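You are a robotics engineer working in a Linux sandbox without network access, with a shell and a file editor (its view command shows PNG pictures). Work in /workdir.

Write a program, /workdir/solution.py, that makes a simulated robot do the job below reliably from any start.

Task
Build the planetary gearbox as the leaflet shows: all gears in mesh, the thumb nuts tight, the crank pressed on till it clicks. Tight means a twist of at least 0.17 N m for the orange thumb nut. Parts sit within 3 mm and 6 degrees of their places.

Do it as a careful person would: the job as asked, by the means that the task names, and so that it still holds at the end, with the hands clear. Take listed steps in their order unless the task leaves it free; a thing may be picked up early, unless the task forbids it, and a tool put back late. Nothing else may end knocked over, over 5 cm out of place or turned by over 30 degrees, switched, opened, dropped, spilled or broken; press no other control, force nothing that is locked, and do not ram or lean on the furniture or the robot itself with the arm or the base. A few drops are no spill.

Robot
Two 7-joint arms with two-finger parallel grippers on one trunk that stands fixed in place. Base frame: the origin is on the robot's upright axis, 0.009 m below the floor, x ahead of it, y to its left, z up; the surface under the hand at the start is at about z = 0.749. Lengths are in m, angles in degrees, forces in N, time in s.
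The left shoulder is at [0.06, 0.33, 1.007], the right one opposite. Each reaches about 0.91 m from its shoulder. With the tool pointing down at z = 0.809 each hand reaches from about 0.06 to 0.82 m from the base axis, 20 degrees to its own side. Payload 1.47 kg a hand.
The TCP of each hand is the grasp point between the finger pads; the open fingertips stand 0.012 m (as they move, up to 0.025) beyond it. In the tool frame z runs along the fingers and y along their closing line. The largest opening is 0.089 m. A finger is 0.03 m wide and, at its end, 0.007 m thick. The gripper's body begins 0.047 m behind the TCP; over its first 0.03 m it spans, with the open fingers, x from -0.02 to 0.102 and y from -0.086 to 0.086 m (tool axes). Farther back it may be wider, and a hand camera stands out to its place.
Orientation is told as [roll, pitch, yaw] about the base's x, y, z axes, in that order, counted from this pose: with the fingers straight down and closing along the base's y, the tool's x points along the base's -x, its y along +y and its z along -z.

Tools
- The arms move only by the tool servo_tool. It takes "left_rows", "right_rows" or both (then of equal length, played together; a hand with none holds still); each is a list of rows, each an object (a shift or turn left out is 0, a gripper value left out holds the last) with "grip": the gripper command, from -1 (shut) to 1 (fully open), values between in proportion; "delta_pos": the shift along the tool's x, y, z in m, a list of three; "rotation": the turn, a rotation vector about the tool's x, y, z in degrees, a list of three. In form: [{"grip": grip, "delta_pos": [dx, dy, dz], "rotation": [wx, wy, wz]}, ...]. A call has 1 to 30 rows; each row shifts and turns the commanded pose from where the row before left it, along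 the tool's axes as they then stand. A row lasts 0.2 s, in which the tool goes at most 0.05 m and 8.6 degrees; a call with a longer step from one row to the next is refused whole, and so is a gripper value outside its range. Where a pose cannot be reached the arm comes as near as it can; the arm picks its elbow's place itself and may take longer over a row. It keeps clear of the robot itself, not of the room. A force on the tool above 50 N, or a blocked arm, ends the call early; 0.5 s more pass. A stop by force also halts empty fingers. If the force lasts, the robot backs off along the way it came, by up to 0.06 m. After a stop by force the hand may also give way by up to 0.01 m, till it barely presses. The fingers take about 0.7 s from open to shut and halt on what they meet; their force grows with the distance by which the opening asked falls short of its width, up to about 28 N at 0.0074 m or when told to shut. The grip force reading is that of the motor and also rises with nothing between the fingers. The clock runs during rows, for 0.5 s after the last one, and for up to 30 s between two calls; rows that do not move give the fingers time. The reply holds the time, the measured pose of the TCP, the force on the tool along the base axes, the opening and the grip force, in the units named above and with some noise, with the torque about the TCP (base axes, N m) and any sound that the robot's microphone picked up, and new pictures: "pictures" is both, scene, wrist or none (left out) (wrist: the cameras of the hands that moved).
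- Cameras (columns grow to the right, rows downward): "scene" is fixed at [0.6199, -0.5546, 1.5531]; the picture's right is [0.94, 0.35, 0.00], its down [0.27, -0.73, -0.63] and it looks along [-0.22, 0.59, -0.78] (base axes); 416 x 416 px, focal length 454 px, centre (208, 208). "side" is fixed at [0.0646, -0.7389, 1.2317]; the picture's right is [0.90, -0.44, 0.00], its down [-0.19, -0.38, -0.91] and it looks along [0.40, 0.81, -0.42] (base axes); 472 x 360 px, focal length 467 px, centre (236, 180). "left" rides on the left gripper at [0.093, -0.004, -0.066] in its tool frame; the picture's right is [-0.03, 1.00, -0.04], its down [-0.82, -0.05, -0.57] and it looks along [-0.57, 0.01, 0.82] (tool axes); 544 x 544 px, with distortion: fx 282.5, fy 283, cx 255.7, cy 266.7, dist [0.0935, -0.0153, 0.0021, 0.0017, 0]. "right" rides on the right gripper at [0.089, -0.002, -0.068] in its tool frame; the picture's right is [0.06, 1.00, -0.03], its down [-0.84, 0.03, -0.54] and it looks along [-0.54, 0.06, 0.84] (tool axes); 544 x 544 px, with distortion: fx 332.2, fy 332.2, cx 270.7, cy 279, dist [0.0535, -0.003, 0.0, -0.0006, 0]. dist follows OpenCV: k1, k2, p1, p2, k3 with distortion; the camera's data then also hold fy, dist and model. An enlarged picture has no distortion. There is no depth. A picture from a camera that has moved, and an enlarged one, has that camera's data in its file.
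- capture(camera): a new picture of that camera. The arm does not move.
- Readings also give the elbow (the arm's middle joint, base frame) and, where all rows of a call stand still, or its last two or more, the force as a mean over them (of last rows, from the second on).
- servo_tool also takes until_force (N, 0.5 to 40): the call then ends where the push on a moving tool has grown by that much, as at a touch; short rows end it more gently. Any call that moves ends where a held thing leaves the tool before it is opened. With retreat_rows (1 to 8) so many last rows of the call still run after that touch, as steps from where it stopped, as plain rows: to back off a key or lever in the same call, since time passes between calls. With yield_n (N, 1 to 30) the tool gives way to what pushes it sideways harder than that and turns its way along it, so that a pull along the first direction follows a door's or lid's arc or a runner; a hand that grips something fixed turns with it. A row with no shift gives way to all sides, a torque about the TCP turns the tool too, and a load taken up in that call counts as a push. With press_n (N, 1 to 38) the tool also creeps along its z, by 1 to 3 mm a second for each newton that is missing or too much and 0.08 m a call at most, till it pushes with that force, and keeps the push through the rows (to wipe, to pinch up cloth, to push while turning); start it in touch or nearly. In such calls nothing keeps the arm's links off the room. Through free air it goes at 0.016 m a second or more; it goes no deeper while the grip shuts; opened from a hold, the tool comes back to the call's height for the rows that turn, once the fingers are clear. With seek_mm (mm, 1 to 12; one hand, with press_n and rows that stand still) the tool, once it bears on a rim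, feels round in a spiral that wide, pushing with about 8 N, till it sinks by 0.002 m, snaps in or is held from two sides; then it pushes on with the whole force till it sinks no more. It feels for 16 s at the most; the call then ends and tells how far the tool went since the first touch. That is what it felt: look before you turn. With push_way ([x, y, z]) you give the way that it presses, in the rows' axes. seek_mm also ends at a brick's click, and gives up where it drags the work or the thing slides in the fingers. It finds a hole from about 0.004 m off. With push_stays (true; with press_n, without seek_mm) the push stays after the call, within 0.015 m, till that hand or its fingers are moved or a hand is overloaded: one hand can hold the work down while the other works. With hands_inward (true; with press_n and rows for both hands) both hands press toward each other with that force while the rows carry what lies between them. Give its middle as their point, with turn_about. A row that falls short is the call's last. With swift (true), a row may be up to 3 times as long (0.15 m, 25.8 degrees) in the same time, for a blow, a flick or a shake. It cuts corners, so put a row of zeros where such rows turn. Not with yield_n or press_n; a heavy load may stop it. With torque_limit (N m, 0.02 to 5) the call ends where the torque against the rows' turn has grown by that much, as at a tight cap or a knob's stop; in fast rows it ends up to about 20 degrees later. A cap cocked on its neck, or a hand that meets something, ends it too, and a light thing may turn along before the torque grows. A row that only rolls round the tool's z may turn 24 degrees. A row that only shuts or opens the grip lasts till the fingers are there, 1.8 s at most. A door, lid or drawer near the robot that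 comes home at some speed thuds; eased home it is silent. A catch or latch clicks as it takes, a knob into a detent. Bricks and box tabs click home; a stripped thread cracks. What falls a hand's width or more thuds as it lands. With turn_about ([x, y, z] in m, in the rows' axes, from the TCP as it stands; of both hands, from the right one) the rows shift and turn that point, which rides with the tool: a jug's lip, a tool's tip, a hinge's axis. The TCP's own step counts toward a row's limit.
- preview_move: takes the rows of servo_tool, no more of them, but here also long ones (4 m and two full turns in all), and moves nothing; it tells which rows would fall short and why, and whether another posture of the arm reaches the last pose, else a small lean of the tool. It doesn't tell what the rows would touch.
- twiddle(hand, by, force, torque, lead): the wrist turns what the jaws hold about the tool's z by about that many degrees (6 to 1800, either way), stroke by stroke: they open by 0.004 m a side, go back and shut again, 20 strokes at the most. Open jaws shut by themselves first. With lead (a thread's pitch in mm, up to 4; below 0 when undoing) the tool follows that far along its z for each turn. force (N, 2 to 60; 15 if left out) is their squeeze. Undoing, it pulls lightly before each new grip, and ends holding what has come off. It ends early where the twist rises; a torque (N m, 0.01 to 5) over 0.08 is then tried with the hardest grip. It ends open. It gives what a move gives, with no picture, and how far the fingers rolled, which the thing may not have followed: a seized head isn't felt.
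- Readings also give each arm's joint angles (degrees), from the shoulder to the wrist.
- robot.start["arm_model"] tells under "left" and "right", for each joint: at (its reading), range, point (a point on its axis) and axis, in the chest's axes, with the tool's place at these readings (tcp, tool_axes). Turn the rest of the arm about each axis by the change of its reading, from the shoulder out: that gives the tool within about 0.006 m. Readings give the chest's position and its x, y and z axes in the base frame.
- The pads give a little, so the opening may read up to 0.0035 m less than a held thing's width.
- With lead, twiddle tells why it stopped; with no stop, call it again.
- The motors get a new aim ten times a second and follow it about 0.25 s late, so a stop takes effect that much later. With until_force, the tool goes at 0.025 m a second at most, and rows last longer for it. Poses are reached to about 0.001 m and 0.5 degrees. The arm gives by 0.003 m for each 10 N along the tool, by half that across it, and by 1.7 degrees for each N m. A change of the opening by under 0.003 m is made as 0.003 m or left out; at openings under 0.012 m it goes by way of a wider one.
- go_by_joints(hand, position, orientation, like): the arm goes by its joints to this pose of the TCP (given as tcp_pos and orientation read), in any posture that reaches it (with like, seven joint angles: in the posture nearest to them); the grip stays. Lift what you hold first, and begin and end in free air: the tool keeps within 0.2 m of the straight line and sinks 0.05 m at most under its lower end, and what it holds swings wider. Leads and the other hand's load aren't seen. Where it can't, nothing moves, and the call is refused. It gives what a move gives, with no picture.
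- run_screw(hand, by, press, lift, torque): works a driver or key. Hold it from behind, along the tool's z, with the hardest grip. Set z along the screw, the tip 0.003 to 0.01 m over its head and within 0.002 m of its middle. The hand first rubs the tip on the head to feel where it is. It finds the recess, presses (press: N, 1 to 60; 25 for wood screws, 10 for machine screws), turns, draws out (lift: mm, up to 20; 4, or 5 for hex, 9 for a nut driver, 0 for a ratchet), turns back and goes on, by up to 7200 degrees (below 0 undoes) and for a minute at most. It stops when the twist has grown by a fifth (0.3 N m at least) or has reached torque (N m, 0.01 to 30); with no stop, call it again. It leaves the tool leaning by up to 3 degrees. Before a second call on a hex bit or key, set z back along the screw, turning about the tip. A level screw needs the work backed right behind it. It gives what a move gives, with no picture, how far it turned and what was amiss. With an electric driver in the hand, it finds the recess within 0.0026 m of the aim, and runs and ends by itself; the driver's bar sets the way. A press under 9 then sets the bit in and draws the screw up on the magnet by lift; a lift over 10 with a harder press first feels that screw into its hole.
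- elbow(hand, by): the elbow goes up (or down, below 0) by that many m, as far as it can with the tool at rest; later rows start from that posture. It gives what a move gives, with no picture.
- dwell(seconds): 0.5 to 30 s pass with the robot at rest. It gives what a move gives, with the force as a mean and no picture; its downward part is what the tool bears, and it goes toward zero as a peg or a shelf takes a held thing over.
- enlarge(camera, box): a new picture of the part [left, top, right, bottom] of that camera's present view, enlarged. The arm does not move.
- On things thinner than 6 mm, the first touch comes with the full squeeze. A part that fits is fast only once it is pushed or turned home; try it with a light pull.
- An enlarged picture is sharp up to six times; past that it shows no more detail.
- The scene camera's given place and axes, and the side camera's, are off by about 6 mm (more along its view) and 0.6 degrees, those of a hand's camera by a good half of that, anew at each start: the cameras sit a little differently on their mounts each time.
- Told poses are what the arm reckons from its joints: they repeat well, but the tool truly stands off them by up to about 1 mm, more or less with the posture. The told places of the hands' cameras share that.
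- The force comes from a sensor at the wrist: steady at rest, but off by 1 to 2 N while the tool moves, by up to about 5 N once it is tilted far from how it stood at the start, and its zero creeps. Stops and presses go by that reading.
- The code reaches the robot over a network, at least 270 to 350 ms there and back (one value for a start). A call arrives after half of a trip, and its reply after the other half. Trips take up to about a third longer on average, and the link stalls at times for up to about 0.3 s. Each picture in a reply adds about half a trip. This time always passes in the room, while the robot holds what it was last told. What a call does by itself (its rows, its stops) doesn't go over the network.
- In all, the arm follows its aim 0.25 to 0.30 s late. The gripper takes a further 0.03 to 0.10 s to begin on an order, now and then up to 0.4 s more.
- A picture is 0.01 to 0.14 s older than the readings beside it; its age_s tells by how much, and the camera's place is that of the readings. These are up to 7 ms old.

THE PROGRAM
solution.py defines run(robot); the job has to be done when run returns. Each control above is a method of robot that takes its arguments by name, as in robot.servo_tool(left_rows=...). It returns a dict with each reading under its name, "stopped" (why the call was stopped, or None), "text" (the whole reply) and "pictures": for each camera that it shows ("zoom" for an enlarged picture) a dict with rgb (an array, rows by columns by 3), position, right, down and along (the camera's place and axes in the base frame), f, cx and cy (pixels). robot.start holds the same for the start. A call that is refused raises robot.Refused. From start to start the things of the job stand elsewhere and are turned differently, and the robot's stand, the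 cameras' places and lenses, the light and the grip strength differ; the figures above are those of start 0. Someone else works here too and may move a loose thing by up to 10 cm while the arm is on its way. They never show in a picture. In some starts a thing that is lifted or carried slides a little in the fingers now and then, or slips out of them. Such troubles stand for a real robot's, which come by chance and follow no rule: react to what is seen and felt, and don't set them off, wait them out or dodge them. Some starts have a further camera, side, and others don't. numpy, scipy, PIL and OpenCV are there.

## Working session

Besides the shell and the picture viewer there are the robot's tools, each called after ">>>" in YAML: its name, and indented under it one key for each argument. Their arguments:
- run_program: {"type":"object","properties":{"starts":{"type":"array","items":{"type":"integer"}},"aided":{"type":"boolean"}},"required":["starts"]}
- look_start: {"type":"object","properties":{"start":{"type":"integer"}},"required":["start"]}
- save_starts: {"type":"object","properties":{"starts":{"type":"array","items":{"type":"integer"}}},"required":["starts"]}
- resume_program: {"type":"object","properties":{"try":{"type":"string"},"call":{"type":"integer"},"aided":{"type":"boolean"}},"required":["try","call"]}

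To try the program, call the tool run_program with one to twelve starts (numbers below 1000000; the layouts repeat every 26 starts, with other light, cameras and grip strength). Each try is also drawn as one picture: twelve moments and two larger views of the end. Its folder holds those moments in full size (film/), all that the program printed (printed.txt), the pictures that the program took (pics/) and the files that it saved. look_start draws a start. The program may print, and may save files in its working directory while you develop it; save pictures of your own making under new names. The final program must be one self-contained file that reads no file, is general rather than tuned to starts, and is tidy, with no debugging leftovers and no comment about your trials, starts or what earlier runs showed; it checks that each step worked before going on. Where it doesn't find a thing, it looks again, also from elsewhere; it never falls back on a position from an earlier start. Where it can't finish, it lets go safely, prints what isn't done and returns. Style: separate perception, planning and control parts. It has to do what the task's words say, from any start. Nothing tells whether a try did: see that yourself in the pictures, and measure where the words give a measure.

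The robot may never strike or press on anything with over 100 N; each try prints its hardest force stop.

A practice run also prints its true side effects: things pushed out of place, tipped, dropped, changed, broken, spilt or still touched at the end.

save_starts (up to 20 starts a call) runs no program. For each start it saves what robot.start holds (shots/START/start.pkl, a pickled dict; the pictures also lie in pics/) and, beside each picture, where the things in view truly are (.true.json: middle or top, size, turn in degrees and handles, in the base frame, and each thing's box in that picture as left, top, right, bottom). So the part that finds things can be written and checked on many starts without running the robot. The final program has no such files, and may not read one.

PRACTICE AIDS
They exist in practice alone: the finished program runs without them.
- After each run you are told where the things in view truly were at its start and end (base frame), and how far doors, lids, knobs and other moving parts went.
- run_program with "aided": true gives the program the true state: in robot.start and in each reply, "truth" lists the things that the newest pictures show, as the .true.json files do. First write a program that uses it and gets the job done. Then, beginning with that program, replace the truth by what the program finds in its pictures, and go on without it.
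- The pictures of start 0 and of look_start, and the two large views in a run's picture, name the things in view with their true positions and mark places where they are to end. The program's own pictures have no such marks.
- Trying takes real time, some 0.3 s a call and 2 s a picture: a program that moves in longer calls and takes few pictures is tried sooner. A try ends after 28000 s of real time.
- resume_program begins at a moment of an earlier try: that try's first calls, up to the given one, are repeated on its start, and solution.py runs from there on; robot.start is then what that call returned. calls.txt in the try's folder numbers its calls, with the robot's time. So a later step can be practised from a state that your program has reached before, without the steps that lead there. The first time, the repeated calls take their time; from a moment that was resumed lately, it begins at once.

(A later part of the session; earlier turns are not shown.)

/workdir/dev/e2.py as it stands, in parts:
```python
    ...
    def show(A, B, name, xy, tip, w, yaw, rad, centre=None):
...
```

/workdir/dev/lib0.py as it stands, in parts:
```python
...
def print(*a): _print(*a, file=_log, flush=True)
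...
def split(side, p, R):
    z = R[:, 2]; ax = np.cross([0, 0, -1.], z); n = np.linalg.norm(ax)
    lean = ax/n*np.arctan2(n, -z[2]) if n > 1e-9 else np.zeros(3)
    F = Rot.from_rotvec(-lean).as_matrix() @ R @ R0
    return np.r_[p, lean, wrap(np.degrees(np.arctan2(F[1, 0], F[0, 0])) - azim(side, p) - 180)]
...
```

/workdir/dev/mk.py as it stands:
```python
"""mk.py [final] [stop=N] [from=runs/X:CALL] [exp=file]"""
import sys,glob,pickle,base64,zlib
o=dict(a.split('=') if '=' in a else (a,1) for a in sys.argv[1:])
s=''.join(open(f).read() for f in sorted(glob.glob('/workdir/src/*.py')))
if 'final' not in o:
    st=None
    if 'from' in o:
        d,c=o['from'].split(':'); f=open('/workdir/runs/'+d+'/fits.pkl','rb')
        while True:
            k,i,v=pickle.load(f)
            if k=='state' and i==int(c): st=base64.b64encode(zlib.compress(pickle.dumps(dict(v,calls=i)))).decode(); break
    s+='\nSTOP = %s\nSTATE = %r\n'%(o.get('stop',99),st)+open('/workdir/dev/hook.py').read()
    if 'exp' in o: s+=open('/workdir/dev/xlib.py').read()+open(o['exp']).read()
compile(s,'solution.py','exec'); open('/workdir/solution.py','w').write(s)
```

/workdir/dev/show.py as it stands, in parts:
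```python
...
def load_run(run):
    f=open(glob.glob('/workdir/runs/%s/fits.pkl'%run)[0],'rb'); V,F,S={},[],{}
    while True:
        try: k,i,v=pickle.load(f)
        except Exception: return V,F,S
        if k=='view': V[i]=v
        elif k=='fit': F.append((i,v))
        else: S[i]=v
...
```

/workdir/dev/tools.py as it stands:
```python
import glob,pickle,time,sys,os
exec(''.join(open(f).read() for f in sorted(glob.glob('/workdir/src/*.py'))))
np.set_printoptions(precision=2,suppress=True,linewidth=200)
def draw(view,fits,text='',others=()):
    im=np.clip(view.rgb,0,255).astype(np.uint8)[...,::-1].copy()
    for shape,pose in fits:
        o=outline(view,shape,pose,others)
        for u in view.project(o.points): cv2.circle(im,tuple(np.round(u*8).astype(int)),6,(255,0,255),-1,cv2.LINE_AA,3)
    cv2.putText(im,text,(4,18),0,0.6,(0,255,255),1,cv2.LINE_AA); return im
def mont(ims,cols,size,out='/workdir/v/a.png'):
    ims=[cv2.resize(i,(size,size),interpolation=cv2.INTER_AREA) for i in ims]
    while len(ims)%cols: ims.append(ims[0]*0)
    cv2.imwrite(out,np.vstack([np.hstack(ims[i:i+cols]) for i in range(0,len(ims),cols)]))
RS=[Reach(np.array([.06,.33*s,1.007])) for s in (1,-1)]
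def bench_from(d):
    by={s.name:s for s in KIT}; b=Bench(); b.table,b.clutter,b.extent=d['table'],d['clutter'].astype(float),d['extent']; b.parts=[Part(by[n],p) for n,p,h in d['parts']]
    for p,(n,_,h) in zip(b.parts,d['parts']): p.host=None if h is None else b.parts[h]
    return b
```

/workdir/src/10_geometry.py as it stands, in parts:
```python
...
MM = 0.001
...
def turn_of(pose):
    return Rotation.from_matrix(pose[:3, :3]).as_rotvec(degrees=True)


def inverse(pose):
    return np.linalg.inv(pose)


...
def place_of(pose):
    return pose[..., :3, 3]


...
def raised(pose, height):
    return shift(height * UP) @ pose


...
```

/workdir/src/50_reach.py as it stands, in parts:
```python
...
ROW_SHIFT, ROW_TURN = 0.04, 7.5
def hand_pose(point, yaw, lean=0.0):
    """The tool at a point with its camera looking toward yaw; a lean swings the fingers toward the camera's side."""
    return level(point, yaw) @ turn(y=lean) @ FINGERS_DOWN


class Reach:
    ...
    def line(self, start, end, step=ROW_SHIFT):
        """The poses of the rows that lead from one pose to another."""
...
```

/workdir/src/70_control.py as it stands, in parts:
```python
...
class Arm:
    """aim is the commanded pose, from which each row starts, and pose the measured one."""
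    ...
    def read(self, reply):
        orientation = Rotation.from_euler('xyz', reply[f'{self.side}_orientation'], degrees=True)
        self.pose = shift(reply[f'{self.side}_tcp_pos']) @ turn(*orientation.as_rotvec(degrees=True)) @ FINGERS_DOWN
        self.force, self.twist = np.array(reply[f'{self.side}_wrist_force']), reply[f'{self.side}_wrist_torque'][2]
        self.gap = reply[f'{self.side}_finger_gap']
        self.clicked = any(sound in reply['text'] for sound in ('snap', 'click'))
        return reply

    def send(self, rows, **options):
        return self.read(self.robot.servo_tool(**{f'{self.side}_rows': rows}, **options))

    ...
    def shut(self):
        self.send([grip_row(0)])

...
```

```bash
cd /workdir && dev/D 027; W=200 dev/L 027_1 95 215 | head -170
```

```text
start0 seated 7 274/431 wall 453 relays 0 | 
start1 seated 7 348/585 wall 651 relays 1 | 219[2]:bearing is not home
start2 seated 7 291/465 wall 474 relays 0 | 135[0]:bearing is not home
start3 seated 2 496/761 wall 850 relays 0 | 130[0]:bearing is not home; 181[2]:bearing has left fingers; 211[2]:bearing does not go in; 212[2]:arm stopped on its way; 272[2]:bearing does not go in; 338[2]:bearing does not go in; 397[2]:bearing does not go in; 457[2]:bearing does not go in; 475[2]:arm stopped on its way; 492[2]:arm stopped on its way
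start4 seated 7 319/509 wall 544 relays 0 | 141[0]:bearing is not home; 168[1]:arm stopped on its way
start5 seated 0 89/125 wall 105 relays 0 | 88[0]:base is nowhere to be seen
95 fit bearing (434.4 -41.7 5.0 y13.2 t0.0) d [-0.3 -7.1 1.5] dy-0.0 s0.99
96 l 10 [419. -27.9 114.8] [-0.2 24.9 135.8] F [-0.5 -0.4 -0.1] g88.9
97 fit bearing (436.5 -37.3 5.6 y11.3 t0.0) d [1.9 -2.7 2.1] dy-0.0 s0.97
98 l 4 [456.9 -64.8 210.4] [-0.1 0.1 135.7] F [-0.5 -0.1 0.1] g88.9
99 fit bearing (436.1 -37.0 5.0 y9.2 t0.0) d [1.5 -2.4 1.5] dy-0.0 s0.89
100 l 3 [449.6 -57.6 121.7] [0. -20. 135.8] F [-0.6 0.6 0.2] g88.9
101 fit bearing (435.7 -37.0 4.2 y4.2 t0.0) d [1.1 -2.4 0.8] dy-0.0 s0.95
102 l 10 [504.8 -14.9 117.5] [0. -0.1 -159.4] F [-0.3 0. -0.4] g88.9
103 fit bearing (432.5 -33.9 4.6 y11.1 t0.0) d [-2.1 0.7 1.1] dy0.0 s0.98
104 l 9 [437.9 -77.8 123.8] [0.1 -0.1 -94.2] F [-0.4 0.4 0.1] g88.9
105 fit bearing (428.7 -35.3 4.9 y19.2 t0.0) d [-5.9 -0.7 1.5] dy-0.0 s0.92
106 l 3 [445.2 24.5 116.] [0. -0.2 -94.5] F [-0.4 0. -0.1] g88.9
107 fit bearing (428.7 -35.8 4.2 y8.7 t0.0) d [-5.9 -1.2 0.7] dy-0.0 s0.94
107 CAL 8 [3. 3.6 -0.1] [0.14, 0.12, -0.09] [431.96, -38.11, 741.26] scatter 0.58
107 PARK left
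108 l 28 [299.7 500.4 386.1] [0.1 0.2 150.2] F [-0.2 0.1 -0.1] g88.9
108 CALIBRATE right
109 r 22 [468.2 -136. 124.9] [-0.1 -0.1 76.4] F [0.2 -0.2 0.] g88.9
110 fit bearing (464.3 -126.4 6.5 y-1.4 t0.0) d [-2.1 2.1 3.2] dy-0.0 s0.98
111 r 9 [433.2 -97.8 124.2] [-0.1 0. 141.4] F [0.1 -0.3 0.1] g88.9
112 fit bearing (465.4 -129.7 6.5 y0.1 t0.0) d [-1. -1.2 3.2] dy0.0 s0.97
113 r 10 [449. -135.4 113.6] [0.4 25.1 -153.4] F [-0.2 -0.3 -0.5] g88.9
114 fit bearing (468.6 -129.3 6.3 y-2.1 t0.0) d [2.3 -0.7 3.] dy0.0 s0.98
115 r 4 [497. -111.5 212.2] [0.1 0.2 -153.7] F [0.4 0.3 -0.2] g88.9
116 fit bearing (467.4 -129.3 5.3 y-4.4 t0.0) d [1.1 -0.7 2.] dy0.0 s0.96
117 r 3 [487.4 -116.1 124.1] [-0.3 -19.9 -153.5] F [0.5 0.4 0.9] g88.9
118 fit bearing (468.3 -129.6 6.3 y-0.6 t0.0) d [1.9 -1.1 3.] dy-0.0 s0.97
119 r 10 [462.8 -60.2 118.4] [0. -0.2 -88.6] F [0.1 0.4 0.] g88.9
120 fit bearing (469.3 -127.4 6.2 y-3.1 t0.0) d [3. 1.1 2.9] dy0.0 s0.97
121 r 9 [507.4 -149.4 124.5] [-0.2 0.1 -23.6] F [0.4 0. 0.2] g88.9
122 fit bearing (467.6 -124.3 6.3 y-1.4 t0.0) d [1.2 4.2 3.] dy-0.0 s0.98
123 r 3 [414.6 -108.4 115.9] [-0.1 -0.2 -23.9] F [0.3 -0.1 0.1] g88.9
124 fit bearing (468.0 -125.2 6.1 y-2.6 t0.0) d [1.7 3.3 2.8] dy-0.0 s0.87
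124 CAL 8 [-4. 1.3 -0.2] [0.17, 0.38, -0.14] [466.92, -127.19, 742.28] scatter 0.75
124 fit ring gear (460.3 131.7 -0.0 y3.8 t0.0) d [-2.1 -3.9 -0.] dy0.1 s0.78
124 fit planet gear (586.2 59.8 0.1 y25.8 t0.0) d [-2. -3.7 0.1] dy0.2 s0.95
124 fit bearing (433.0 -37.7 -0.0 y22.8 t0.0) d [-1.6 -3.1 -0.] dy0.0 s0.85
124 fit spacer (622.3 147.7 0.1 y-1.4 t0.0) d [-2. -3.6 0.1] dy0.0 s0.92
124 fit planet gear (721.2 186.7 -0.0 y11.5 t0.0) d [-2.4 -4.3 -0.] dy0.1 s0.92
124 fit planet carrier (725.5 63.2 -0.1 y91.4 t0.0) d [-2.1 -4. -0.1] dy0.1 s0.95
124 fit bridge (596.0 -293.1 -0.3 y114.7 t0.0) d [0.4 2.1 -0.3] dy0.2 s0.83
124 fit thumb nut (469.6 -173.5 -0.4 y10.9 t0.0) d [0.3 1.3 -0.4] dy1.0 s0.98
124 fit bearing (466.5 -127.5 -0.1 y-4.6 t0.0) d [0.1 1. -0.1] dy-0.0 s0.93
124 fit bearing (494.7 -268.1 -0.0 y-17.6 t0.0) d [0. 2.5 -0.] dy0.0 s0.78
124 fit bearing (431.1 -93.5 -0.0 y-7.0 t0.0) d [0.3 0.6 -0.] dy0.0 s0.84
124 fit planet gear (794.8 -232.9 0.1 y9.9 t0.0) d [-0. 1.3 0.1] dy0.2 s0.95
124 fit thumb nut (724.1 -235.0 -0.4 y0.8 t0.0) d [0. 1.3 -0.4] dy0.3 s0.93
124 fit bearing (791.0 -150.7 -0.0 y3.4 t0.0) d [-1.5 1. -0.] dy-0.0 s0.80
124 fit crank (712.7 -351.2 10.4 y124.4 t90.0) d [-0.2 0.8 0.4] dy-0.1 s0.96
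124 fit sun gear (651.7 -440.1 -0.2 y-3.4 t0.0) d [0.2 0.9 -0.2] dy-0.2 s0.92
124 fit thumb nut (706.8 -449.5 -0.5 y18.2 t0.0) d [0. 1. -0.5] dy0.0 s0.96
124 fit spacer (476.4 -354.9 -0.0 y-1.9 t0.0) d [-0.2 0.7 -0.] dy-0.0 s0.89
124 fit spacer (460.4 -483.4 0.1 y1.2 t0.0) d [0.4 1.3 0.1] dy-0.0 s0.93
124 fit gearbox base (605.0 -122.4 -0.6 y-0.4 t0.0) d [-1.6 -1.7 -0.6] dy0.1 s0.59
124 DRAW_BASE_NEAR
125 CHECKPOINT 125 seat 0 wall 161
125 PLACE seat:bearing[605. -122.4 14.3]
125 FETCH seat:bearing[605. -122.4 14.3]
125 PICK bearing(494.7 -268.1 -0.0 y-17.6 t0.0) T(R c1.9 open36 goal(605.0 -122.4 14.3 y-15.4 t0.0)) (494.7 -268.1 -0.0 y-17.6 t0.0)
125 FIND_PART bearing(494.7 -268.1 -0.0 y-17.6 t0.0) (494.7 -268.1 26.7 y-2.6 t0.0)
126 r 22 [438. -262.9 102.6] [0.1 -0.1 177.2] F [0.4 0. 0.1] g88.9
127 fit bearing (495.8 -268.2 -0.0 y-34.8 t0.0) d [1. -0. -0.] dy0.0 s0.97
128 r 1 [438.1 -262.6 102.7] [0.1 0. 177.3] F [0.3 0.2 0.] g35.7
129 r 3 [496.4 -268.9 46.7] [0.1 -0.1 177.3] F [0. 0.1 0.2] g35.7
130 r 5 uf4 [495.9 -268.3 27.3] [0. -0.1 177.3] F [0.4 0.1 0.3] g35.7
131 r 1 [495.9 -268.2 27.6] [0.1 -0.1 177.3] F [-0.2 0. 2.1] g21.7
131 INSERT seat:bearing[605. -122.4 14.3] -15.4168
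132 r 9 [605.1 -122.2 122.4] [-0.1 0.1 179.6] F [0.4 0.2 0.] g21.7
132 FIND_LOAD
133 fit bearing (604.5 -122.7 95.2 y-15.2 t0.3) d [-0.5 -0.6 0.4] dy0.0 s0.96
133 FIND_GEARBOX
134 fit gearbox base (602.2 -123.6 -0.6 y-0.8 t0.0) d [-2.8 -1.2 -0.] dy-0.4 s0.60
134 FIND_PIN seat:bearing[602.2 -123.6 14.3]
135 fit pin (603.1 -123.8 26.0 y-0.0 t0.0) d [0.9 -0.1 0.] dy-0.0 s0.94
136 r 12 uf5 [604.8 -124.5 71.6] [-0.4 0.6 179.5] F [0.2 0. 0.1] g21.7
137 r 27 uf2.2 [604.6 -124.4 65.8] [-0.4 0.6 179.5] F [0. 0.3 0.2] g21.7 @8: TOUCH
138 r 22 uf2.2 [604.5 -124.4 65.6] [-0.4 0.6 179.5] F [0.1 0.1 0.1] g21.7 @3: TOUCH
138 SUNK 23.5
138 LET_GO
139 r 1 [604.7 -124.3 65.8] [0.1 0.5 179.5] F [0.3 0.1 0.2] g28.7
139 PRESS_HOME bearing(603.8 -123.7 37.8 y-15.3 t0.2) seat:bearing[603.1 -123.8 14.3] (603.8 -123.7 64.5 y-0.4 t0.0)
140 r 2 [605.1 -123.4 74.] [0. 0. 179.5] F [0.4 0.1 0.2] g28.7
141 r 1 [604.9 -123.5 74.5] [0. 0. 179.5] F [0.2 0.2 0.1] g14.7
142 r 20 uf2.2 [604.8 -123.2 68.6] [0. 0. 179.5] F [0.1 0.3 0.6] g14.7 @6: TOUCH
143 r 1 [604.8 -123.2 68.4] [-0.2 0.2 179.5] F [0.2 0.9 5.7] g14.7
144 r 1 [604.7 -123.2 68.3] [-0.3 0.3 179.5] F [-1.3 0.2 12.2] g14.7
145 r 1 [604. -123.7 66.2] [-0.3 0.4 179.5] F [-1.2 0.6 13.9] g14.7
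146 r 1 [604.1 -123.8 65.5] [-0.4 0.5 179.4] F [-3.3 0. 19.3] g15.0
147 r 1 [604.1 -123.2 63.5] [-0.4 0.7 179.4] F [-4.1 -0.3 22.9] g15.0
148 r 1 [603.8 -123.8 58.4] [-0.3 0.9 179.6] F [-1.6 -0.8 15.9] g12.3
149 r 1 [604.3 -123.2 54.3] [-0.2 0.8 179.4] F [-3.1 -0.4 22.] g12.9
150 r 1 [604.1 -123.4 52.] [-0.1 0.8 179.3] F [-3.8 -0.7 22.6] g10.1
151 r 1 [604.1 -123.4 47.1] [-0.1 0.8 179.3] F [-3.9 -0.9 22.5] g10.5
152 r 1 [604.1 -123.3 44.7] [-0.1 1. 179.3] F [-3.5 -1.1 25.1] g10.1
153 r 1 [604.2 -123.4 44.6] [-0.1 1. 179.3] F [-6.1 -0.9 31.1] g10.5
154 r 5 [604.6 -123.8 56.8] [-0.1 0.2 179.3] F [0.4 0.1 0.2] g14.7
154 INSPECT bearing(604.2 -123.4 12.4 y-15.3 t0.0)
156 r 4 [545.8 -119.4 115.2] [0.1 -0.1 179.4] F [0.4 0.1 0.3] g14.7
157 fit [155, 157] bearing (603.7 -123.5 14.2 y-25.4 t0.4) d [0.5 0.3 1.7] dy-0.0 s0.96
157 SEATED bearing [0.6 0.3 -0.1] t0.4
158 CHECKPOINT 158 seat 1 wall 220
158 PLACE seat:planet carrier[603.7 -123.5 15.3]
158 FETCH seat:planet carrier[603.7 -123.5 15.3]
158 PICK planet carrier(725.5 63.2 -0.1 y91.4 t0.0) T(L c1.7 open34 goal(603.7 -123.5 15.3 y-0.8 t0.0)) (725.5 63.2 -0.1 y91.4 t0.0)
158 PARK right
159 r 19 [301.7 -498.8 378.3] [0. 0.1 -150.3] F [0.3 0.1 0.1] g14.7
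159 FIND_PART planet carrier(725.5 63.2 -0.1 y91.4 t0.0) (697.3 46.1 27.1 y31.4 t0.0)
160 l 17 [710.7 55. 97.9] [0.2 0.2 -168.3] F [0. 0.1 0.2] g88.9
161 fit planet carrier (724.8 62.7 0.0 y91.5 t0.0) d [-0.7 -0.5 0.1] dy0.1 s0.99
162 l 1 [710.6 55.1 97.8] [0.2 0.2 -168.4] F [0. 0. 0.1] g34.3
163 l 4 [698.6 46.7 60.6] [0. -0.1 -148.4] F [-0.2 0. 0.2] g34.3
164 l 7 uf4 [698.9 46.3 28.1] [0.1 -0.1 -148.5] F [0. 0. 0.] g34.3
165 l 1 [698.8 46.4 28.] [0. -0.1 -148.5] F [-0.2 -0.3 0.3] g19.9
165 INSERT seat:planet carrier[603.7 -123.5 15.3] -0.7728
166 l 15 [590.9 -95.8 122.9] [0. 0.1 119.4] F [-0.5 0.3 -0.6] g19.9
166 FIND_LOAD
167 fit planet carrier (605.8 -122.5 96.5 y-0.3 t0.4) d [-0.2 0. 1.5] dy0.3 s0.89
167 FIND_GEARBOX
168 fit gearbox base (604.0 -123.4 -0.6 y-0.3 t0.0) d [0.3 0.1 0.1] dy0.5 s0.48
168 FIND_PIN seat:planet carrier[604. -123.4 15.3]
169 fit pin (604.5 -123.3 26.0 y-0.0 t0.0) d [0.5 0.1 0.] dy-0.0 s0.92
170 l 11 uf5 [591.8 -95.4 72.1] [-0.3 -0.3 119.5] F [-0.2 -0.2 0.1] g19.9
171 l 27 uf2.2 [591. -96.3 60.1] [-0.3 -0.3 119.5] F [-0.7 -0.3 -0.1] g19.9 @12: TOUCH
172 l 17 uf2.2 [591.2 -96.1 60.5] [-0.3 -0.3 119.5] F [-0.6 -0.2 -0.5] g19.9 @3: TOUCH
172 SUNK 18.0
173 l 1 [591.2 -96. 63.1] [-0.3 -0.3 119.5] F [0.1 -0.1 -0.1] g19.9
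173 FIND_LOAD
174 fit planet carrier (606.6 -122.3 36.0 y-0.4 t0.4) d [0.5 0.3 0.] dy-0.1 s0.90
175 l 2 uf5 [592.5 -96.3 62.8] [0. -0.6 121.] F [-0.2 0.1 -0.4] g19.9
176 l 20 uf2.2 [592.7 -96.5 61.9] [0. -0.6 121.] F [-0.5 0.2 0.4] g19.9 @4: TOUCH
177 l 19 uf2.2 [591. -96.1 56.6] [0.1 -0.7 121.] F [-0.9 -0.9 -0.5] g19.9 @6: TOUCH
178 l 14 uf2.2 [591.3 -96.1 56.6] [0.1 -0.6 120.9] F [-1. -1. -1.1] g19.9 @3: TOUCH
178 SUNK 14.2
179 l 1 [591.5 -96.3 58.9] [0.1 -0.6 121.] F [-0.9 -0.6 -0.3] g19.9
179 FIND_LOAD
180 fit planet carrier (607.2 -122.1 31.7 y1.1 t0.3) d [0.4 0.4 0.] dy-0.1 s0.94
181 l 2 uf5 [590.6 -95.2 58.6] [-0.3 -0.3 118.6] F [-0.3 0. -0.4] g19.9
182 l 16 uf2.2 [590.7 -95.5 47.] [-0.3 -0.4 118.6] F [-0.4 -0.8 -1.1] g19.9 @13: TOUCH
183 l 6 uf2.2 [591. -95.8 43.] [-0.3 -0.3 118.6] F [-0.6 0.5 0.8] g19.9 @6: TOUCH
183 SUNK 0.6
183 LET_GO
184 l 1 [590.9 -95.9 42.9] [-0.3 -0.3 118.6] F [-0.3 0.3 0.1] g26.9
184 INSPECT planet carrier(605.5 -122.7 16.0 y-1.3 t0.2)
186 l 3 [591.5 -106.1 113.5] [0.2 0. 118.6] F [0. -0.1 -0.1] g26.9
187 fit [185, 187] planet carrier (606.1 -122.6 16.1 y-1.6 t1.1) d [-0.3 0.3 0.1] dy-0.2 s0.96
187 SEATED planet carrier [1.6 0.7 0.8] t1.1
188 CHECKPOINT 188 seat 2 wall 279
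188 PLACE seat:bearing[642. -123.6 24.6]
188 FETCH seat:bearing[642. -123.6 24.6]
188 PICK bearing(433.0 -37.7 -0.0 y22.8 t0.0) T(R c1.2 open36 goal(642.0 -123.6 24.6 y28.4 t0.0)) (433.0 -37.7 -0.0 y22.8 t0.0)
188 PARK left
189 l 23 [300.3 500.9 378.8] [0.2 -0.1 150.] F [-0.2 -0.3 -0.2] g26.9
189 FIND_PART bearing(433.0 -37.7 -0.0 y22.8 t0.0) (433.0 -37.7 26.8 y-7.2 t0.0)
190 r 14 [379.9 -27.5 104.8] [0. 0.2 172.6] F [0. 0.1 0.1] g14.7
191 fit bearing (431.0 -38.8 -0.0 y18.4 t0.0) d [-2. -1.1 0.] dy-0.0 s0.94
192 r 1 [379.9 -27.5 104.9] [0. 0.2 172.6] F [0.1 0.3 0.2] g36.0
193 r 3 [433.8 -39.1 48.7] [0. 0.1 172.5] F [0. 0. 0.2] g36.0
194 r 5 uf4 [433.7 -38.4 28.4] [-0.1 0.1 172.5] F [-0.2 0. 0.3] g36.0
195 r 1 [433.5 -38.4 28.5] [-0.1 0.2 172.5] F [-0.1 0.2 0.5] g22.0
195 INSERT seat:bearing[642. -123.6 24.6] 28.4436
196 r 8 [646.5 -122.8 124.6] [-0.4 0.1 178.4] F [0.1 0.6 0.1] g22.0
196 FIND_LOAD
197 fit bearing (643.8 -122.8 96.3 y29.8 t0.4) d [-0.3 -0.3 0.2] dy0.0 s0.93
197 FIND_GEARBOX
198 fit gearbox base (603.5 -122.4 -0.6 y-0.5 t0.0) d [-2.6 0.2 -0.1] dy-0.2 s0.80
198 fit planet carrier (604.9 -122.6 15.2 y-1.2 t0.0) d [1.4 -0.2 -0.] dy0.6 s0.93
198 FIND_PIN seat:bearing[640.9 -123.3 24.6]
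199 fit planet carrier (604.9 -122.5 15.2 y-1.2 t0.0) d [-0. 0. -0.] dy-0.0 s0.98
200 r 12 uf5 [645.5 -124.4 68.6] [-0.3 0.6 176.8] F [0.1 0.1 0.1] g22.0
201 r 14 uf2.2 [646.1 -123.8 61.1] [-0.3 0.6 176.8] F [0.4 0.4 0.6] g22.0 @9: TOUCH
```

```bash
cd /workdir && ls runs/027_start1; sed -n 136,141p runs/027_start1/calls.txt | cut -c1-400; W=200 dev/L 027_1 202 348 | grep -v "fit\|FIND" | head -120
```

```text
calls.txt
film
film.png
fits.pkl
log.txt
pics
printed.txt
solution.py
136 215.1 s servo_tool
137 217.6 s servo_tool
138 219.2 s servo_tool
139 220.6 s servo_tool
140 222.0 s servo_tool
141 223.3 s servo_tool
202 r 9 uf2.2 [646.2 -123.8 61.1] [-0.3 0.6 176.8] F [0.3 0.4 0.7] g22.0 @3: TOUCH
202 SUNK 7.8
202 LET_GO
203 r 1 [646.2 -123.8 61.1] [-0.3 0.6 176.8] F [0. 0.4 0.2] g29.0
203 PRESS_HOME bearing(643.5 -123.0 32.4 y28.2 t0.1) seat:bearing[640.9 -123.3 24.6] (643.5 -123.0 59.2 y-1.6 t0.0)
204 r 1 [645.2 -122.7 68.4] [0.1 0. 178.5] F [0.2 0.2 0.] g29.0
205 r 1 [645.2 -122.8 68.4] [0.1 0. 178.5] F [0.1 0.2 0.1] g14.3
206 r 10 uf2.2 [645.4 -122.8 62.9] [0.1 0. 178.5] F [-0.1 0.1 0.8] g14.3 @6: TOUCH
207 r 1 [645.4 -123. 62.6] [0. 0.2 178.5] F [0.4 0.5 5.1] g14.7
208 r 1 [645.2 -123.1 61.7] [0. 0.3 178.5] F [-0.3 -0.2 9.1] g15.7
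209 r 1 [642.5 -124.7 53.] [0.2 -0.2 178.7] F [-2.3 -1.5 14.1] g16.1
210 r 1 [644.7 -123.9 52.2] [0.2 0. 178.6] F [-3.6 -1.6 9.9] g16.1
211 r 1 [645.2 -123.8 52.] [0.3 0.2 178.5] F [-3.1 -2.3 13.5] g16.1
212 r 1 [645.2 -123.8 51.9] [0.2 0.5 178.6] F [-2.4 -2.3 18.7] g16.1
213 r 1 [645.2 -123.8 51.7] [0.2 0.7 178.6] F [-2.7 -2.2 23.6] g16.8
214 r 4 [646. -123.1 63.4] [0.1 0. 178.6] F [0.2 0.2 0.4] g14.7
214 INSPECT bearing(645.2 -123.8 19.5 y28.2 t0.0)
216 r 3 [588. -119.6 122.9] [0. 0.1 178.6] F [-0.2 0.2 0.4] g14.7
218 r 9 [613.4 -172.6 122.4] [-0.1 0. -121.7] F [0.1 0.1 0.2] g14.7
219 SETBACK the bearing is not home
219 PLACE seat:bearing[640.9 -123.3 24.6]
219 FETCH seat:bearing[640.9 -123.3 24.6]
219 SHIFT_PART bearing(644.9 -134.1 18.1 y28.6 t27.5) T(R c3.5 open36 goal(480.0 -10.0 0.6 y142.6 t0.6))
219 PICK bearing(644.9 -134.1 18.1 y28.6 t27.5) T(R c3.5 open36 goal(480.0 -10.0 0.6 y142.6 t0.6)) (480.0 -10.0 0.6 y142.6 t0.6)
220 r 18 [634.6 -80.1 121.2] [-0.1 0. 105.2] F [0.1 0.2 0.1] g14.7
222 r 1 [634.5 -80. 121.] [-0.1 0. 105.2] F [0.1 0.2 0.3] g36.0
223 r 6 [650.6 -151.6 69.9] [-1.6 -15. 104.8] F [-0.3 0.8 0.1] g36.0
224 r 6 uf4 [650.5 -152. 40.9] [-1.6 -14.9 104.8] F [0. 0.9 0.4] g36.0 @6: TOUCH
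225 r 1 [649.7 -152.3 41.2] [-1.7 -14.9 104.8] F [0.7 0.7 2.2] g22.0
225 SET_DOWN
226 r 21 [483.9 -7.3 61.1] [0. 17.4 -142.9] F [-0.3 0.1 -0.2] g22.0
227 r 13 uf3 [483.9 -6.9 30.3] [0. 17.4 -142.9] F [-0.2 0.2 -0.1] g22.0
227 LET_GO 0.0070
228 r 1 [483.7 -8. 29.5] [0. 17.4 -142.9] F [-0.2 0.3 -0.2] g28.7
228 PICK bearing(480.8 -9.2 0.0 y142.4 t0.0) T(R c1.1 open36 goal(640.9 -123.3 24.6 y133.8 t0.0)) (480.8 -9.2 0.0 y142.4 t0.0)
229 r 7 [423.9 -14.1 103.4] [0.1 0.2 -172.9] F [0.1 0.7 0.3] g28.7
231 r 1 [424.2 -14.3 103.] [0.1 0.1 -172.7] F [0.1 0.4 0.2] g35.7
232 r 3 [481.8 -8.7 46.2] [0.1 0. -172.7] F [-0.1 0.4 0.1] g35.7
233 r 5 uf4 [481.9 -9. 26.4] [0.1 0.1 -172.7] F [0. 0.1 0.3] g35.7
234 r 1 [481.8 -9.1 26.7] [0.1 0.1 -172.7] F [-0.1 0.2 0.7] g22.0
234 INSERT seat:bearing[640.9 -123.3 24.6] 133.8315
235 r 9 [641.6 -123.6 122.1] [-0.2 0.4 179.] F [0. 0.3 0.2] g22.0
239 r 13 uf5 [641.5 -118.4 65.] [-0.1 0.3 179.5] F [0.2 0.3 0.1] g22.0
240 r 14 uf2.2 [641.2 -118.1 50.6] [-0.1 0.3 179.5] F [0.3 0.2 0.6] g22.0
240 SUNK -0.9
240 LET_GO
241 r 1 [641.2 -118.1 50.5] [-0.1 0.3 179.5] F [0.2 0.2 0.4] g28.7
241 PRESS_HOME bearing(640.3 -117.5 23.7 y133.9 t0.1) seat:bearing[639.8 -118.2 24.6] (640.3 -117.5 50.5 y-1.2 t0.0)
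242 r 2 [640.9 -117.4 61.1] [-0.2 -0.1 178.9] F [0.4 0.3 0.5] g28.7
243 r 1 [640.7 -117.1 60.7] [-0.2 -0.1 179.] F [0.2 0.3 0.2] g14.7
244 r 4 uf2.2 [641. -117.3 55.] [-0.2 -0.2 179.] F [0.2 0.4 0.3] g14.7
245 r 2 [640.9 -117.1 67.8] [-0.2 -0.1 179.] F [0. 0.3 0.5] g14.7
245 INSPECT bearing(641.0 -117.3 22.8 y133.9 t0.0)
247 r 3 [582.5 -113.3 126.3] [-0.2 0. 179.] F [-0.2 0. 0.2] g14.7
248 SEATED bearing [0.4 0.3 -1.4] t2.0
249 CHECKPOINT 249 seat 3 wall 404
249 PLACE seat:bearing[582.7 -93.8 24.6]
249 FETCH seat:bearing[582.7 -93.8 24.6]
249 PICK bearing(431.1 -93.5 -0.0 y-7.0 t0.0) T(R c1.1 open36 goal(582.7 -93.8 24.6 y-7.8 t0.0)) (431.1 -93.5 -0.0 y-7.0 t0.0)
250 r 18 [464.2 -139.4 103.6] [0.4 -0.1 -51.9] F [0.1 0.2 0.3] g14.7
252 r 1 [464. -139.5 103.1] [0.3 0. -52.] F [0.1 0.1 0.2] g35.7
253 r 3 [431.3 -92.8 46.6] [0. 0. -51.9] F [0. 0.1 0.3] g35.7
254 r 5 uf4 [431.2 -93.3 27.6] [0. 0. -51.9] F [0.2 0.3 0.3] g35.7
255 r 1 [431.3 -93.4 26.7] [0.1 0. -51.9] F [0. 0.5 0.6] g22.0
255 INSERT seat:bearing[582.7 -93.8 24.6] -7.7585
256 r 6 [583. -93.5 121.6] [-0.1 -0.1 -53.1] F [0.1 0. 0.3] g22.0
260 r 13 uf5 [582.7 -92.2 64.5] [-0.1 -0.1 -53.8] F [0. 0.2 0.2] g22.0
261 r 14 uf2.2 [583.5 -91.9 57.6] [0. -0.1 -53.8] F [0.4 0.2 0.8] g22.0 @9: TOUCH
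262 r 8 uf2.2 [582.3 -92.5 57.5] [0. -0.1 -53.8] F [0.6 0.4 0.8] g22.0 @3: TOUCH
262 SUNK 6.1
262 LET_GO
263 r 1 [582.3 -92.5 57.4] [0. -0.1 -53.8] F [0.2 0.2 0.4] g28.7
263 PRESS_HOME bearing(582.4 -93.5 30.7 y-7.6 t0.2) seat:bearing[582.7 -93.6 24.6] (582.4 -93.5 57.5 y127.2 t0.0)
264 r 2 [581.8 -93.5 66.4] [0. 0. -52.9] F [0.1 0.2 0.2] g28.7
265 r 1 [582.1 -93.3 66.6] [0. -0.1 -52.8] F [0.1 0.3 0.3] g14.7
266 r 9 uf2.2 [582.5 -93.3 61.6] [0. -0.1 -52.8] F [0.1 0.4 0.8] g14.7 @6: TOUCH
267 r 1 [582.4 -93.3 61.4] [0.2 -0.1 -52.8] F [-0.7 0.2 6.] g14.7
268 r 1 [582.4 -93.7 58.7] [0.4 -0.1 -52.9] F [-0.3 -0.3 8.5] g14.7
269 r 1 [582.5 -93.3 57.7] [0.4 -0.1 -52.9] F [-1.6 -0.8 12.4] g15.0
270 r 1 [582.8 -93.6 55.3] [0.6 -0.1 -52.9] F [-1. -0.4 14.1] g15.0
271 r 1 [582.7 -93.4 54.] [0.8 -0.2 -52.9] F [-1.4 -0.9 17.2] g15.0
272 r 1 [582.9 -92.7 53.3] [0.8 -0.1 -53.] F [-1.9 -0.5 22.4] g15.0
273 r 4 [582.2 -93.1 65.1] [-0.1 0.1 -53.] F [0.1 0.5 0.3] g14.3
273 INSPECT bearing(582.9 -92.7 21.1 y-7.6 t0.0)
275 r 3 [616.3 -141. 124.] [-0.1 0.1 -52.8] F [0. 0.4 0.1] g14.3
276 SEATED bearing [0.9 1.4 -0.6] t1.3
277 CHECKPOINT 277 seat 4 wall 460
277 PLACE seat:bearing[591.5 -154. 24.6]
277 FETCH seat:bearing[591.5 -154. 24.6]
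277 PICK bearing(466.5 -127.5 -0.1 y-4.6 t0.0) T(R c1.2 open36 goal(591.5 -154.0 24.6 y-22.7 t0.0)) (466.5 -127.5 -0.1 y-4.6 t0.0)
278 r 6 [458.9 -183.6 102.] [0.1 0.1 -94.8] F [0.2 0.5 0.2] g14.3
280 r 1 [459.4 -183.5 102.2] [0.1 0.1 -94.7] F [0.1 0.4 0.2] g36.4
281 r 3 [467.5 -127.3 46.8] [0. 0. -94.6] F [0. 0.1 0.1] g36.4
282 r 5 uf4 [466.9 -127.2 26.9] [0.1 0.1 -94.7] F [0.1 0.4 0.4] g36.4
283 r 1 [466.9 -127.2 27.1] [0.1 0.1 -94.7] F [0.1 0.3 0.5] g22.0
283 INSERT seat:bearing[591.5 -154. 24.6] -22.6585
284 r 6 [592.2 -153.3 122.8] [0.3 -0.1 -112.5] F [0.1 0.3 0.1] g22.0
288 r 13 uf5 [589.5 -154. 64.5] [-0.4 0.2 -110.3] F [0. 0.3 0.2] g22.0
289 r 14 uf2.2 [589.8 -154.3 58.1] [-0.4 0.2 -110.3] F [0.2 0.2 0.6] g22.0 @9: TOUCH
290 r 8 uf2.2 [589.8 -154.3 58.1] [-0.4 0.2 -110.3] F [0.2 0.3 0.5] g22.0 @3: TOUCH
290 SUNK 6.5
290 LET_GO
291 r 1 [589.7 -154.3 58.] [-0.4 0.2 -110.3] F [0.1 0.4 0.4] g28.7
291 PRESS_HOME bearing(589.1 -154.3 31.1 y-22.5 t0.1) seat:bearing[589. -154.7 24.6] (589.1 -154.3 57.9 y67.3 t0.0)
292 r 2 [588.6 -154. 67.3] [-0.2 -0.2 -112.6] F [0.2 0.2 0.3] g28.7
293 r 1 [588.6 -154. 67.1] [-0.3 -0.3 -112.5] F [0.1 0.3 0.2] g14.7
294 r 9 uf2.2 [588.9 -154.1 61.5] [-0.3 -0.3 -112.5] F [0. 0.2 0.9] g14.7 @6: TOUCH
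295 r 1 [589. -154.2 61.2] [0. 0. -112.6] F [-1.3 -0.5 7.2] g14.7
296 r 1 [588.7 -154.3 60.7] [0.2 0.2 -112.6] F [-0.6 -0.3 12.] g14.7
297 r 1 [589.1 -154.6 59.2] [0.3 0.2 -112.7] F [-2. -0.9 14.7] g15.0
298 r 1 [589.1 -154.7 57.5] [0.5 0.4 -112.7] F [-1.5 -1.4 19.1] g15.0
299 r 1 [588.9 -154.8 54.2] [0.6 0.3 -112.9] F [-0.9 -1.2 19.] g14.3
300 r 1 [589.6 -154.8 53.5] [0.6 0.5 -112.9] F [-2.1 -2.4 24.6] g14.7
301 r 4 [588.4 -153.9 65.7] [0. -0.2 -112.8] F [0. 0.3 0.2] g14.0
301 INSPECT bearing(589.6 -154.8 21.3 y-22.5 t0.0)
303 r 5 [564.1 -208.1 125.1] [-0.1 -0.2 -112.7] F [0.2 0.2 0.3] g14.0
304 SEATED bearing [0.2 0.3 -0.9] t1.9
305 CHECKPOINT 305 seat 5 wall 515
305 PLACE seat:ring gear[603.8 -122.4 14.2]
305 FETCH seat:ring gear[603.8 -122.4 14.2]
```

```bash
cd /workdir && cat dev/xlib.py dev/x3.py; python3 dev/show.py 027_start1 236-238 246-248; python3 - <<'E'
exec(open('/workdir/dev/show.py').read().split("if __name__")[0])
V,F,S=load_run('027_start1')
for i in (248,276,304):
    t=V[i]['truth']
    print(i,V[i]['table'],[ (x['name'],np.round(np.array(x.get('middle',x.get('top')))*1e3,1).tolist()) for x in (t if isinstance(t,list) else sum(t.values(),[])) if 'earing' in x['name'] or 'arrier' in x['name']])
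E
```

```text
Z = {'delta_pos': [0, 0, 0]}
def take(self, seat):
    part = sorted(self.bench.loose(seat.shape), key=lambda part: length(part.middle - seat.point))
    plans = [(p, self.planner.fitting(p, seat.goals())) for p in part]
    part, transfer = min([p for p in plans if p[1]], key=lambda plan: plan[1].cost + 0.3 * (plan[1].reach is not self.arm.reach))
    self.pick(part, transfer); return part, transfer.goal, self.arm
def where(self, seat, tag):
    p = self.arm.pose @ self.arm.load.held
    log('>>', tag, 'off', np.round((place_of(p) - seat.point) * 1e3, 2).tolist())
def inhand(self):
    arm = self.arm; p, held, w = arm.load
    view = arm.look(apply(arm.pose @ held, p.shape.middle), p.shape.radius + 0.009)
    fit = refine([view], p.shape, arm.pose @ held, np.array([1 * MM, 0.6 * MM, 1 * MM, 2, 10, 4]), axes=arm.pose[:3, :3])
    if fit.score > 0.5: arm.load = arm.load._replace(held=inverse(arm.pose) @ fit.pose)
def spiral(r, n, turns):
    pts = [np.zeros(3)] + [r * min(1, 2.0 * (i + 1) / n) * toward(360 * turns * i / n) for i in range(n - 1)] + [np.zeros(3)]
    return [{'delta_pos': (b - a).tolist()} for a, b in itertools.pairwise(pts)]
def experiment(self, seat):
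    T = self.bench.table; arm = self.arm = self.arms[0]; R = arm.robot
    arm.read(R.dwell(seconds=0.5))
    arm.read(R.twiddle(hand='left', by=720, force=20, torque=0.06, lead=1)); arm.aim = arm.pose
    arm.look()
    def tq(r): return np.round(r['left_wrist_torque'], 3).tolist()
    log('>> zero', tq(arm.send([Z] * 3)), tq(arm.send([Z] * 3)))
    arm.shut()
    for i in range(14): log('>> turn', 3 * i + 3, tq(arm.send([{'rotation': [0, 0, 3]}])))
    arm.look()
    for k in range(2):
        arm.send([{'delta_pos': [0, 0, 0.003]}])
        for i in range(7): log('>> turn', 3 * i + 3, tq(arm.send([{'rotation': [0, 0, 3]}])))
        arm.look()
    raise SystemExitTraceback (most recent call last):
  File "<stdin>", line 5, in <module>
TypeError: unsupported operand type(s) for *: 'NoneType' and 'float'
```

View /workdir/v/a.png

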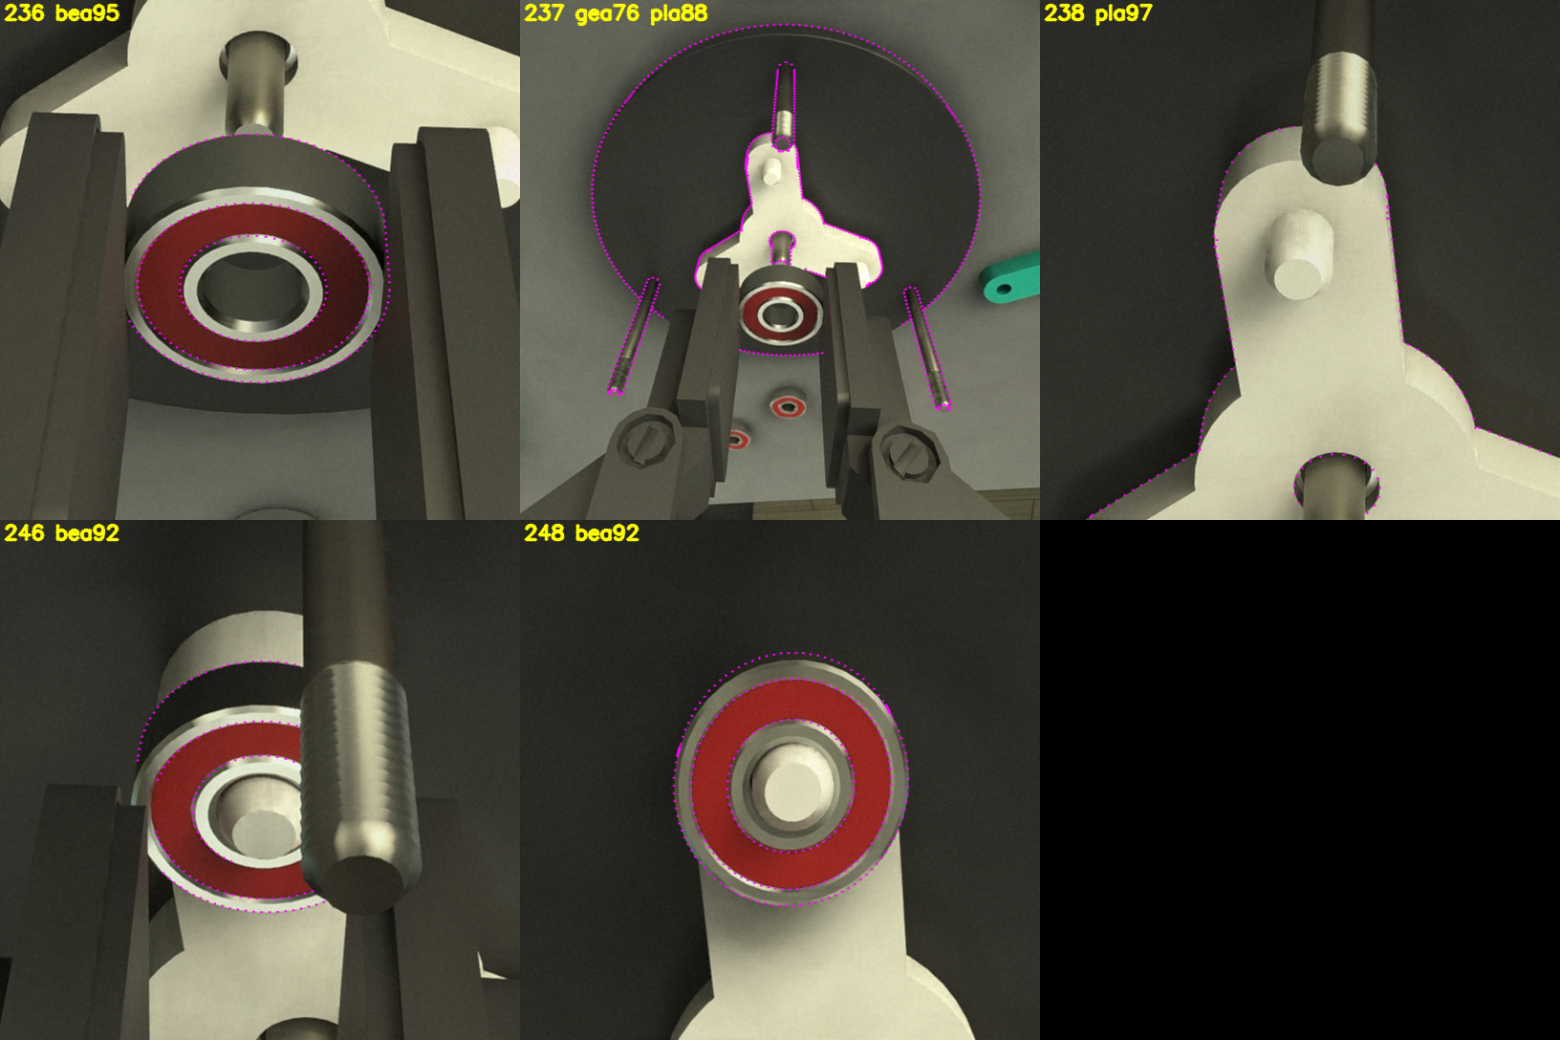

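```bash
cd /workdir && cat > dev/x4.py <<'E'
def run(robot):
    out=open('log.txt','w')
    arm=Arm(robot,'right'); C=[arm.pose]
    def mv(tag,*goals,step=ROW_SHIFT,**o):
        poses=[p for leg in itertools.pairwise([C[0],*goals]) for p in arm.reach.line(*leg,step)]
        for f in range(0,len(poses),29):
            st=[C[0]]+poses[f:f+29]
            rows=[{'delta_pos':place_of(inverse(a)@b).tolist(),'rotation':turn_of(inverse(a)@b).tolist()} for a,b in itertools.pairwise(st)]
            r=arm.send(rows,**o); C[0]=st[-1]
            if r['stopped']: C[0]=raised(C[0],arm.height-C[0][2,3]); break
        builtins.print('%-8s'%tag,np.round((place_of(arm.pose)-place_of(C[0]))*1e3,1),np.round(turn_of(arm.pose@inverse(C[0])),1),'F',arm.force,'z%.1f'%(arm.height*1e3),(r['stopped'] or '')[:40],file=out,flush=True)
    A=lambda z,y=180,x=(0.53,-0.2): hand_pose([*x,z],y)
    arm.shut()
    for k in range(3):
        mv('far',A(1.1,-150,(0.3,-0.5))); mv('above',A(0.9),A(0.86)); mv('down',A(0.8),step=5*MM,until_force=5)
        mv('still',A(0.8)); mv('slow',A(0.785),step=1.2*MM,until_force=2.2); mv('up',A(0.795),step=8*MM); mv('slow',A(0.78),step=1.2*MM,until_force=2.2)
        if k:
            mv('touch',A(0.755),step=1.2*MM,until_force=2.2); mv('touch',A(0.755),step=1.2*MM,until_force=2.2); mv('up',A(0.78),step=8*MM); mv('touch',A(0.755),step=1.2*MM,until_force=2.2)
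        if k==2:
            for i in range(4): mv('press',raised(C[0],-0.004))
        mv('up',A(0.79),step=8*MM); mv('side',A(0.9),A(0.9,180,(0.4,-0.2)),A(0.85,180,(0.4,-0.2))); mv('down',A(0.8,180,(0.4,-0.2)),step=5*MM,until_force=5)
        mv('above',A(0.9,180,(0.4,-0.2)),A(0.9),A(0.86)); mv('down',A(0.8),step=5*MM,until_force=5); mv('up',A(0.9))
    mv('far',A(1.1,-150,(0.3,-0.5))); mv('above',A(0.9),A(0.86)); mv('down',A(0.8),step=5*MM,until_force=5)
E
python3 dev/mk.py exp=dev/x4.py
```

```text
(no output)
```

>>> run_program:
  starts: [1]
  aided: true

```text
start 1: the program ran to its end; ended at 148 s after 55 calls; force stops 0; side effects: none; picture: runs/028_start1/film.png
truly, at the start (base frame, m): gearbox base middle [0.605, -0.124, 0.779], turned -91.0 degrees; red bearing middle [0.432, -0.039, 0.745], turned -72.0 degrees; red bearing middle [0.468, -0.128, 0.745], turned -9.0 degrees; red bearing middle [0.793, -0.15, 0.745], turned 159.0 degrees; red bearing middle [0.497, -0.268, 0.745], turned -10.0 degrees; red bearing middle [0.433, -0.093, 0.745], turned 83.0 degrees; planet carrier middle [0.717, 0.058, 0.751], turned -149.0 degrees; ring gear middle [0.456, 0.123, 0.753], turned 154.0 degrees; planet gear middle [0.72, 0.186, 0.754], turned -49.0 degrees; planet gear middle [0.797, -0.233, 0.754], turned 70.0 degrees; planet gear middle [0.585, 0.059, 0.754], turned -94.0 degrees; sun gear middle [0.653, -0.441, 0.769], turned 177.0 degrees; three-armed bridge middle [0.615, -0.295, 0.746], turned -95.0 degrees; white spacer middle [0.621, 0.147, 0.75], turned 10.0 degrees; white spacer middle [0.462, -0.485, 0.75], turned 162.0 degrees; white spacer middle [0.478, -0.356, 0.75], turned 179.0 degrees
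truly, at the end (base frame, m): gearbox base middle [0.605, -0.124, 0.779], turned -91.0 degrees; red bearing middle [0.432, -0.039, 0.745], turned -72.0 degrees; red bearing middle [0.468, -0.128, 0.745], turned -9.0 degrees; red bearing middle [0.793, -0.15, 0.745], turned 159.0 degrees; red bearing middle [0.497, -0.268, 0.745], turned -10.0 degrees; red bearing middle [0.433, -0.093, 0.745], turned 83.0 degrees; planet carrier middle [0.717, 0.058, 0.751], turned -149.0 degrees; ring gear middle [0.456, 0.123, 0.753], turned 154.0 degrees; planet gear middle [0.72, 0.186, 0.754], turned -49.0 degrees; planet gear middle [0.797, -0.233, 0.754], turned 70.0 degrees; planet gear middle [0.585, 0.059, 0.754], turned -94.0 degrees; sun gear middle [0.653, -0.441, 0.769], turned 177.0 degrees; three-armed bridge middle [0.615, -0.295, 0.746], turned -95.0 degrees; white spacer middle [0.621, 0.147, 0.75], turned 10.0 degrees; white spacer middle [0.462, -0.485, 0.75], turned 162.0 degrees; white spacer middle [0.478, -0.356, 0.75], turned 179.0 degrees
```

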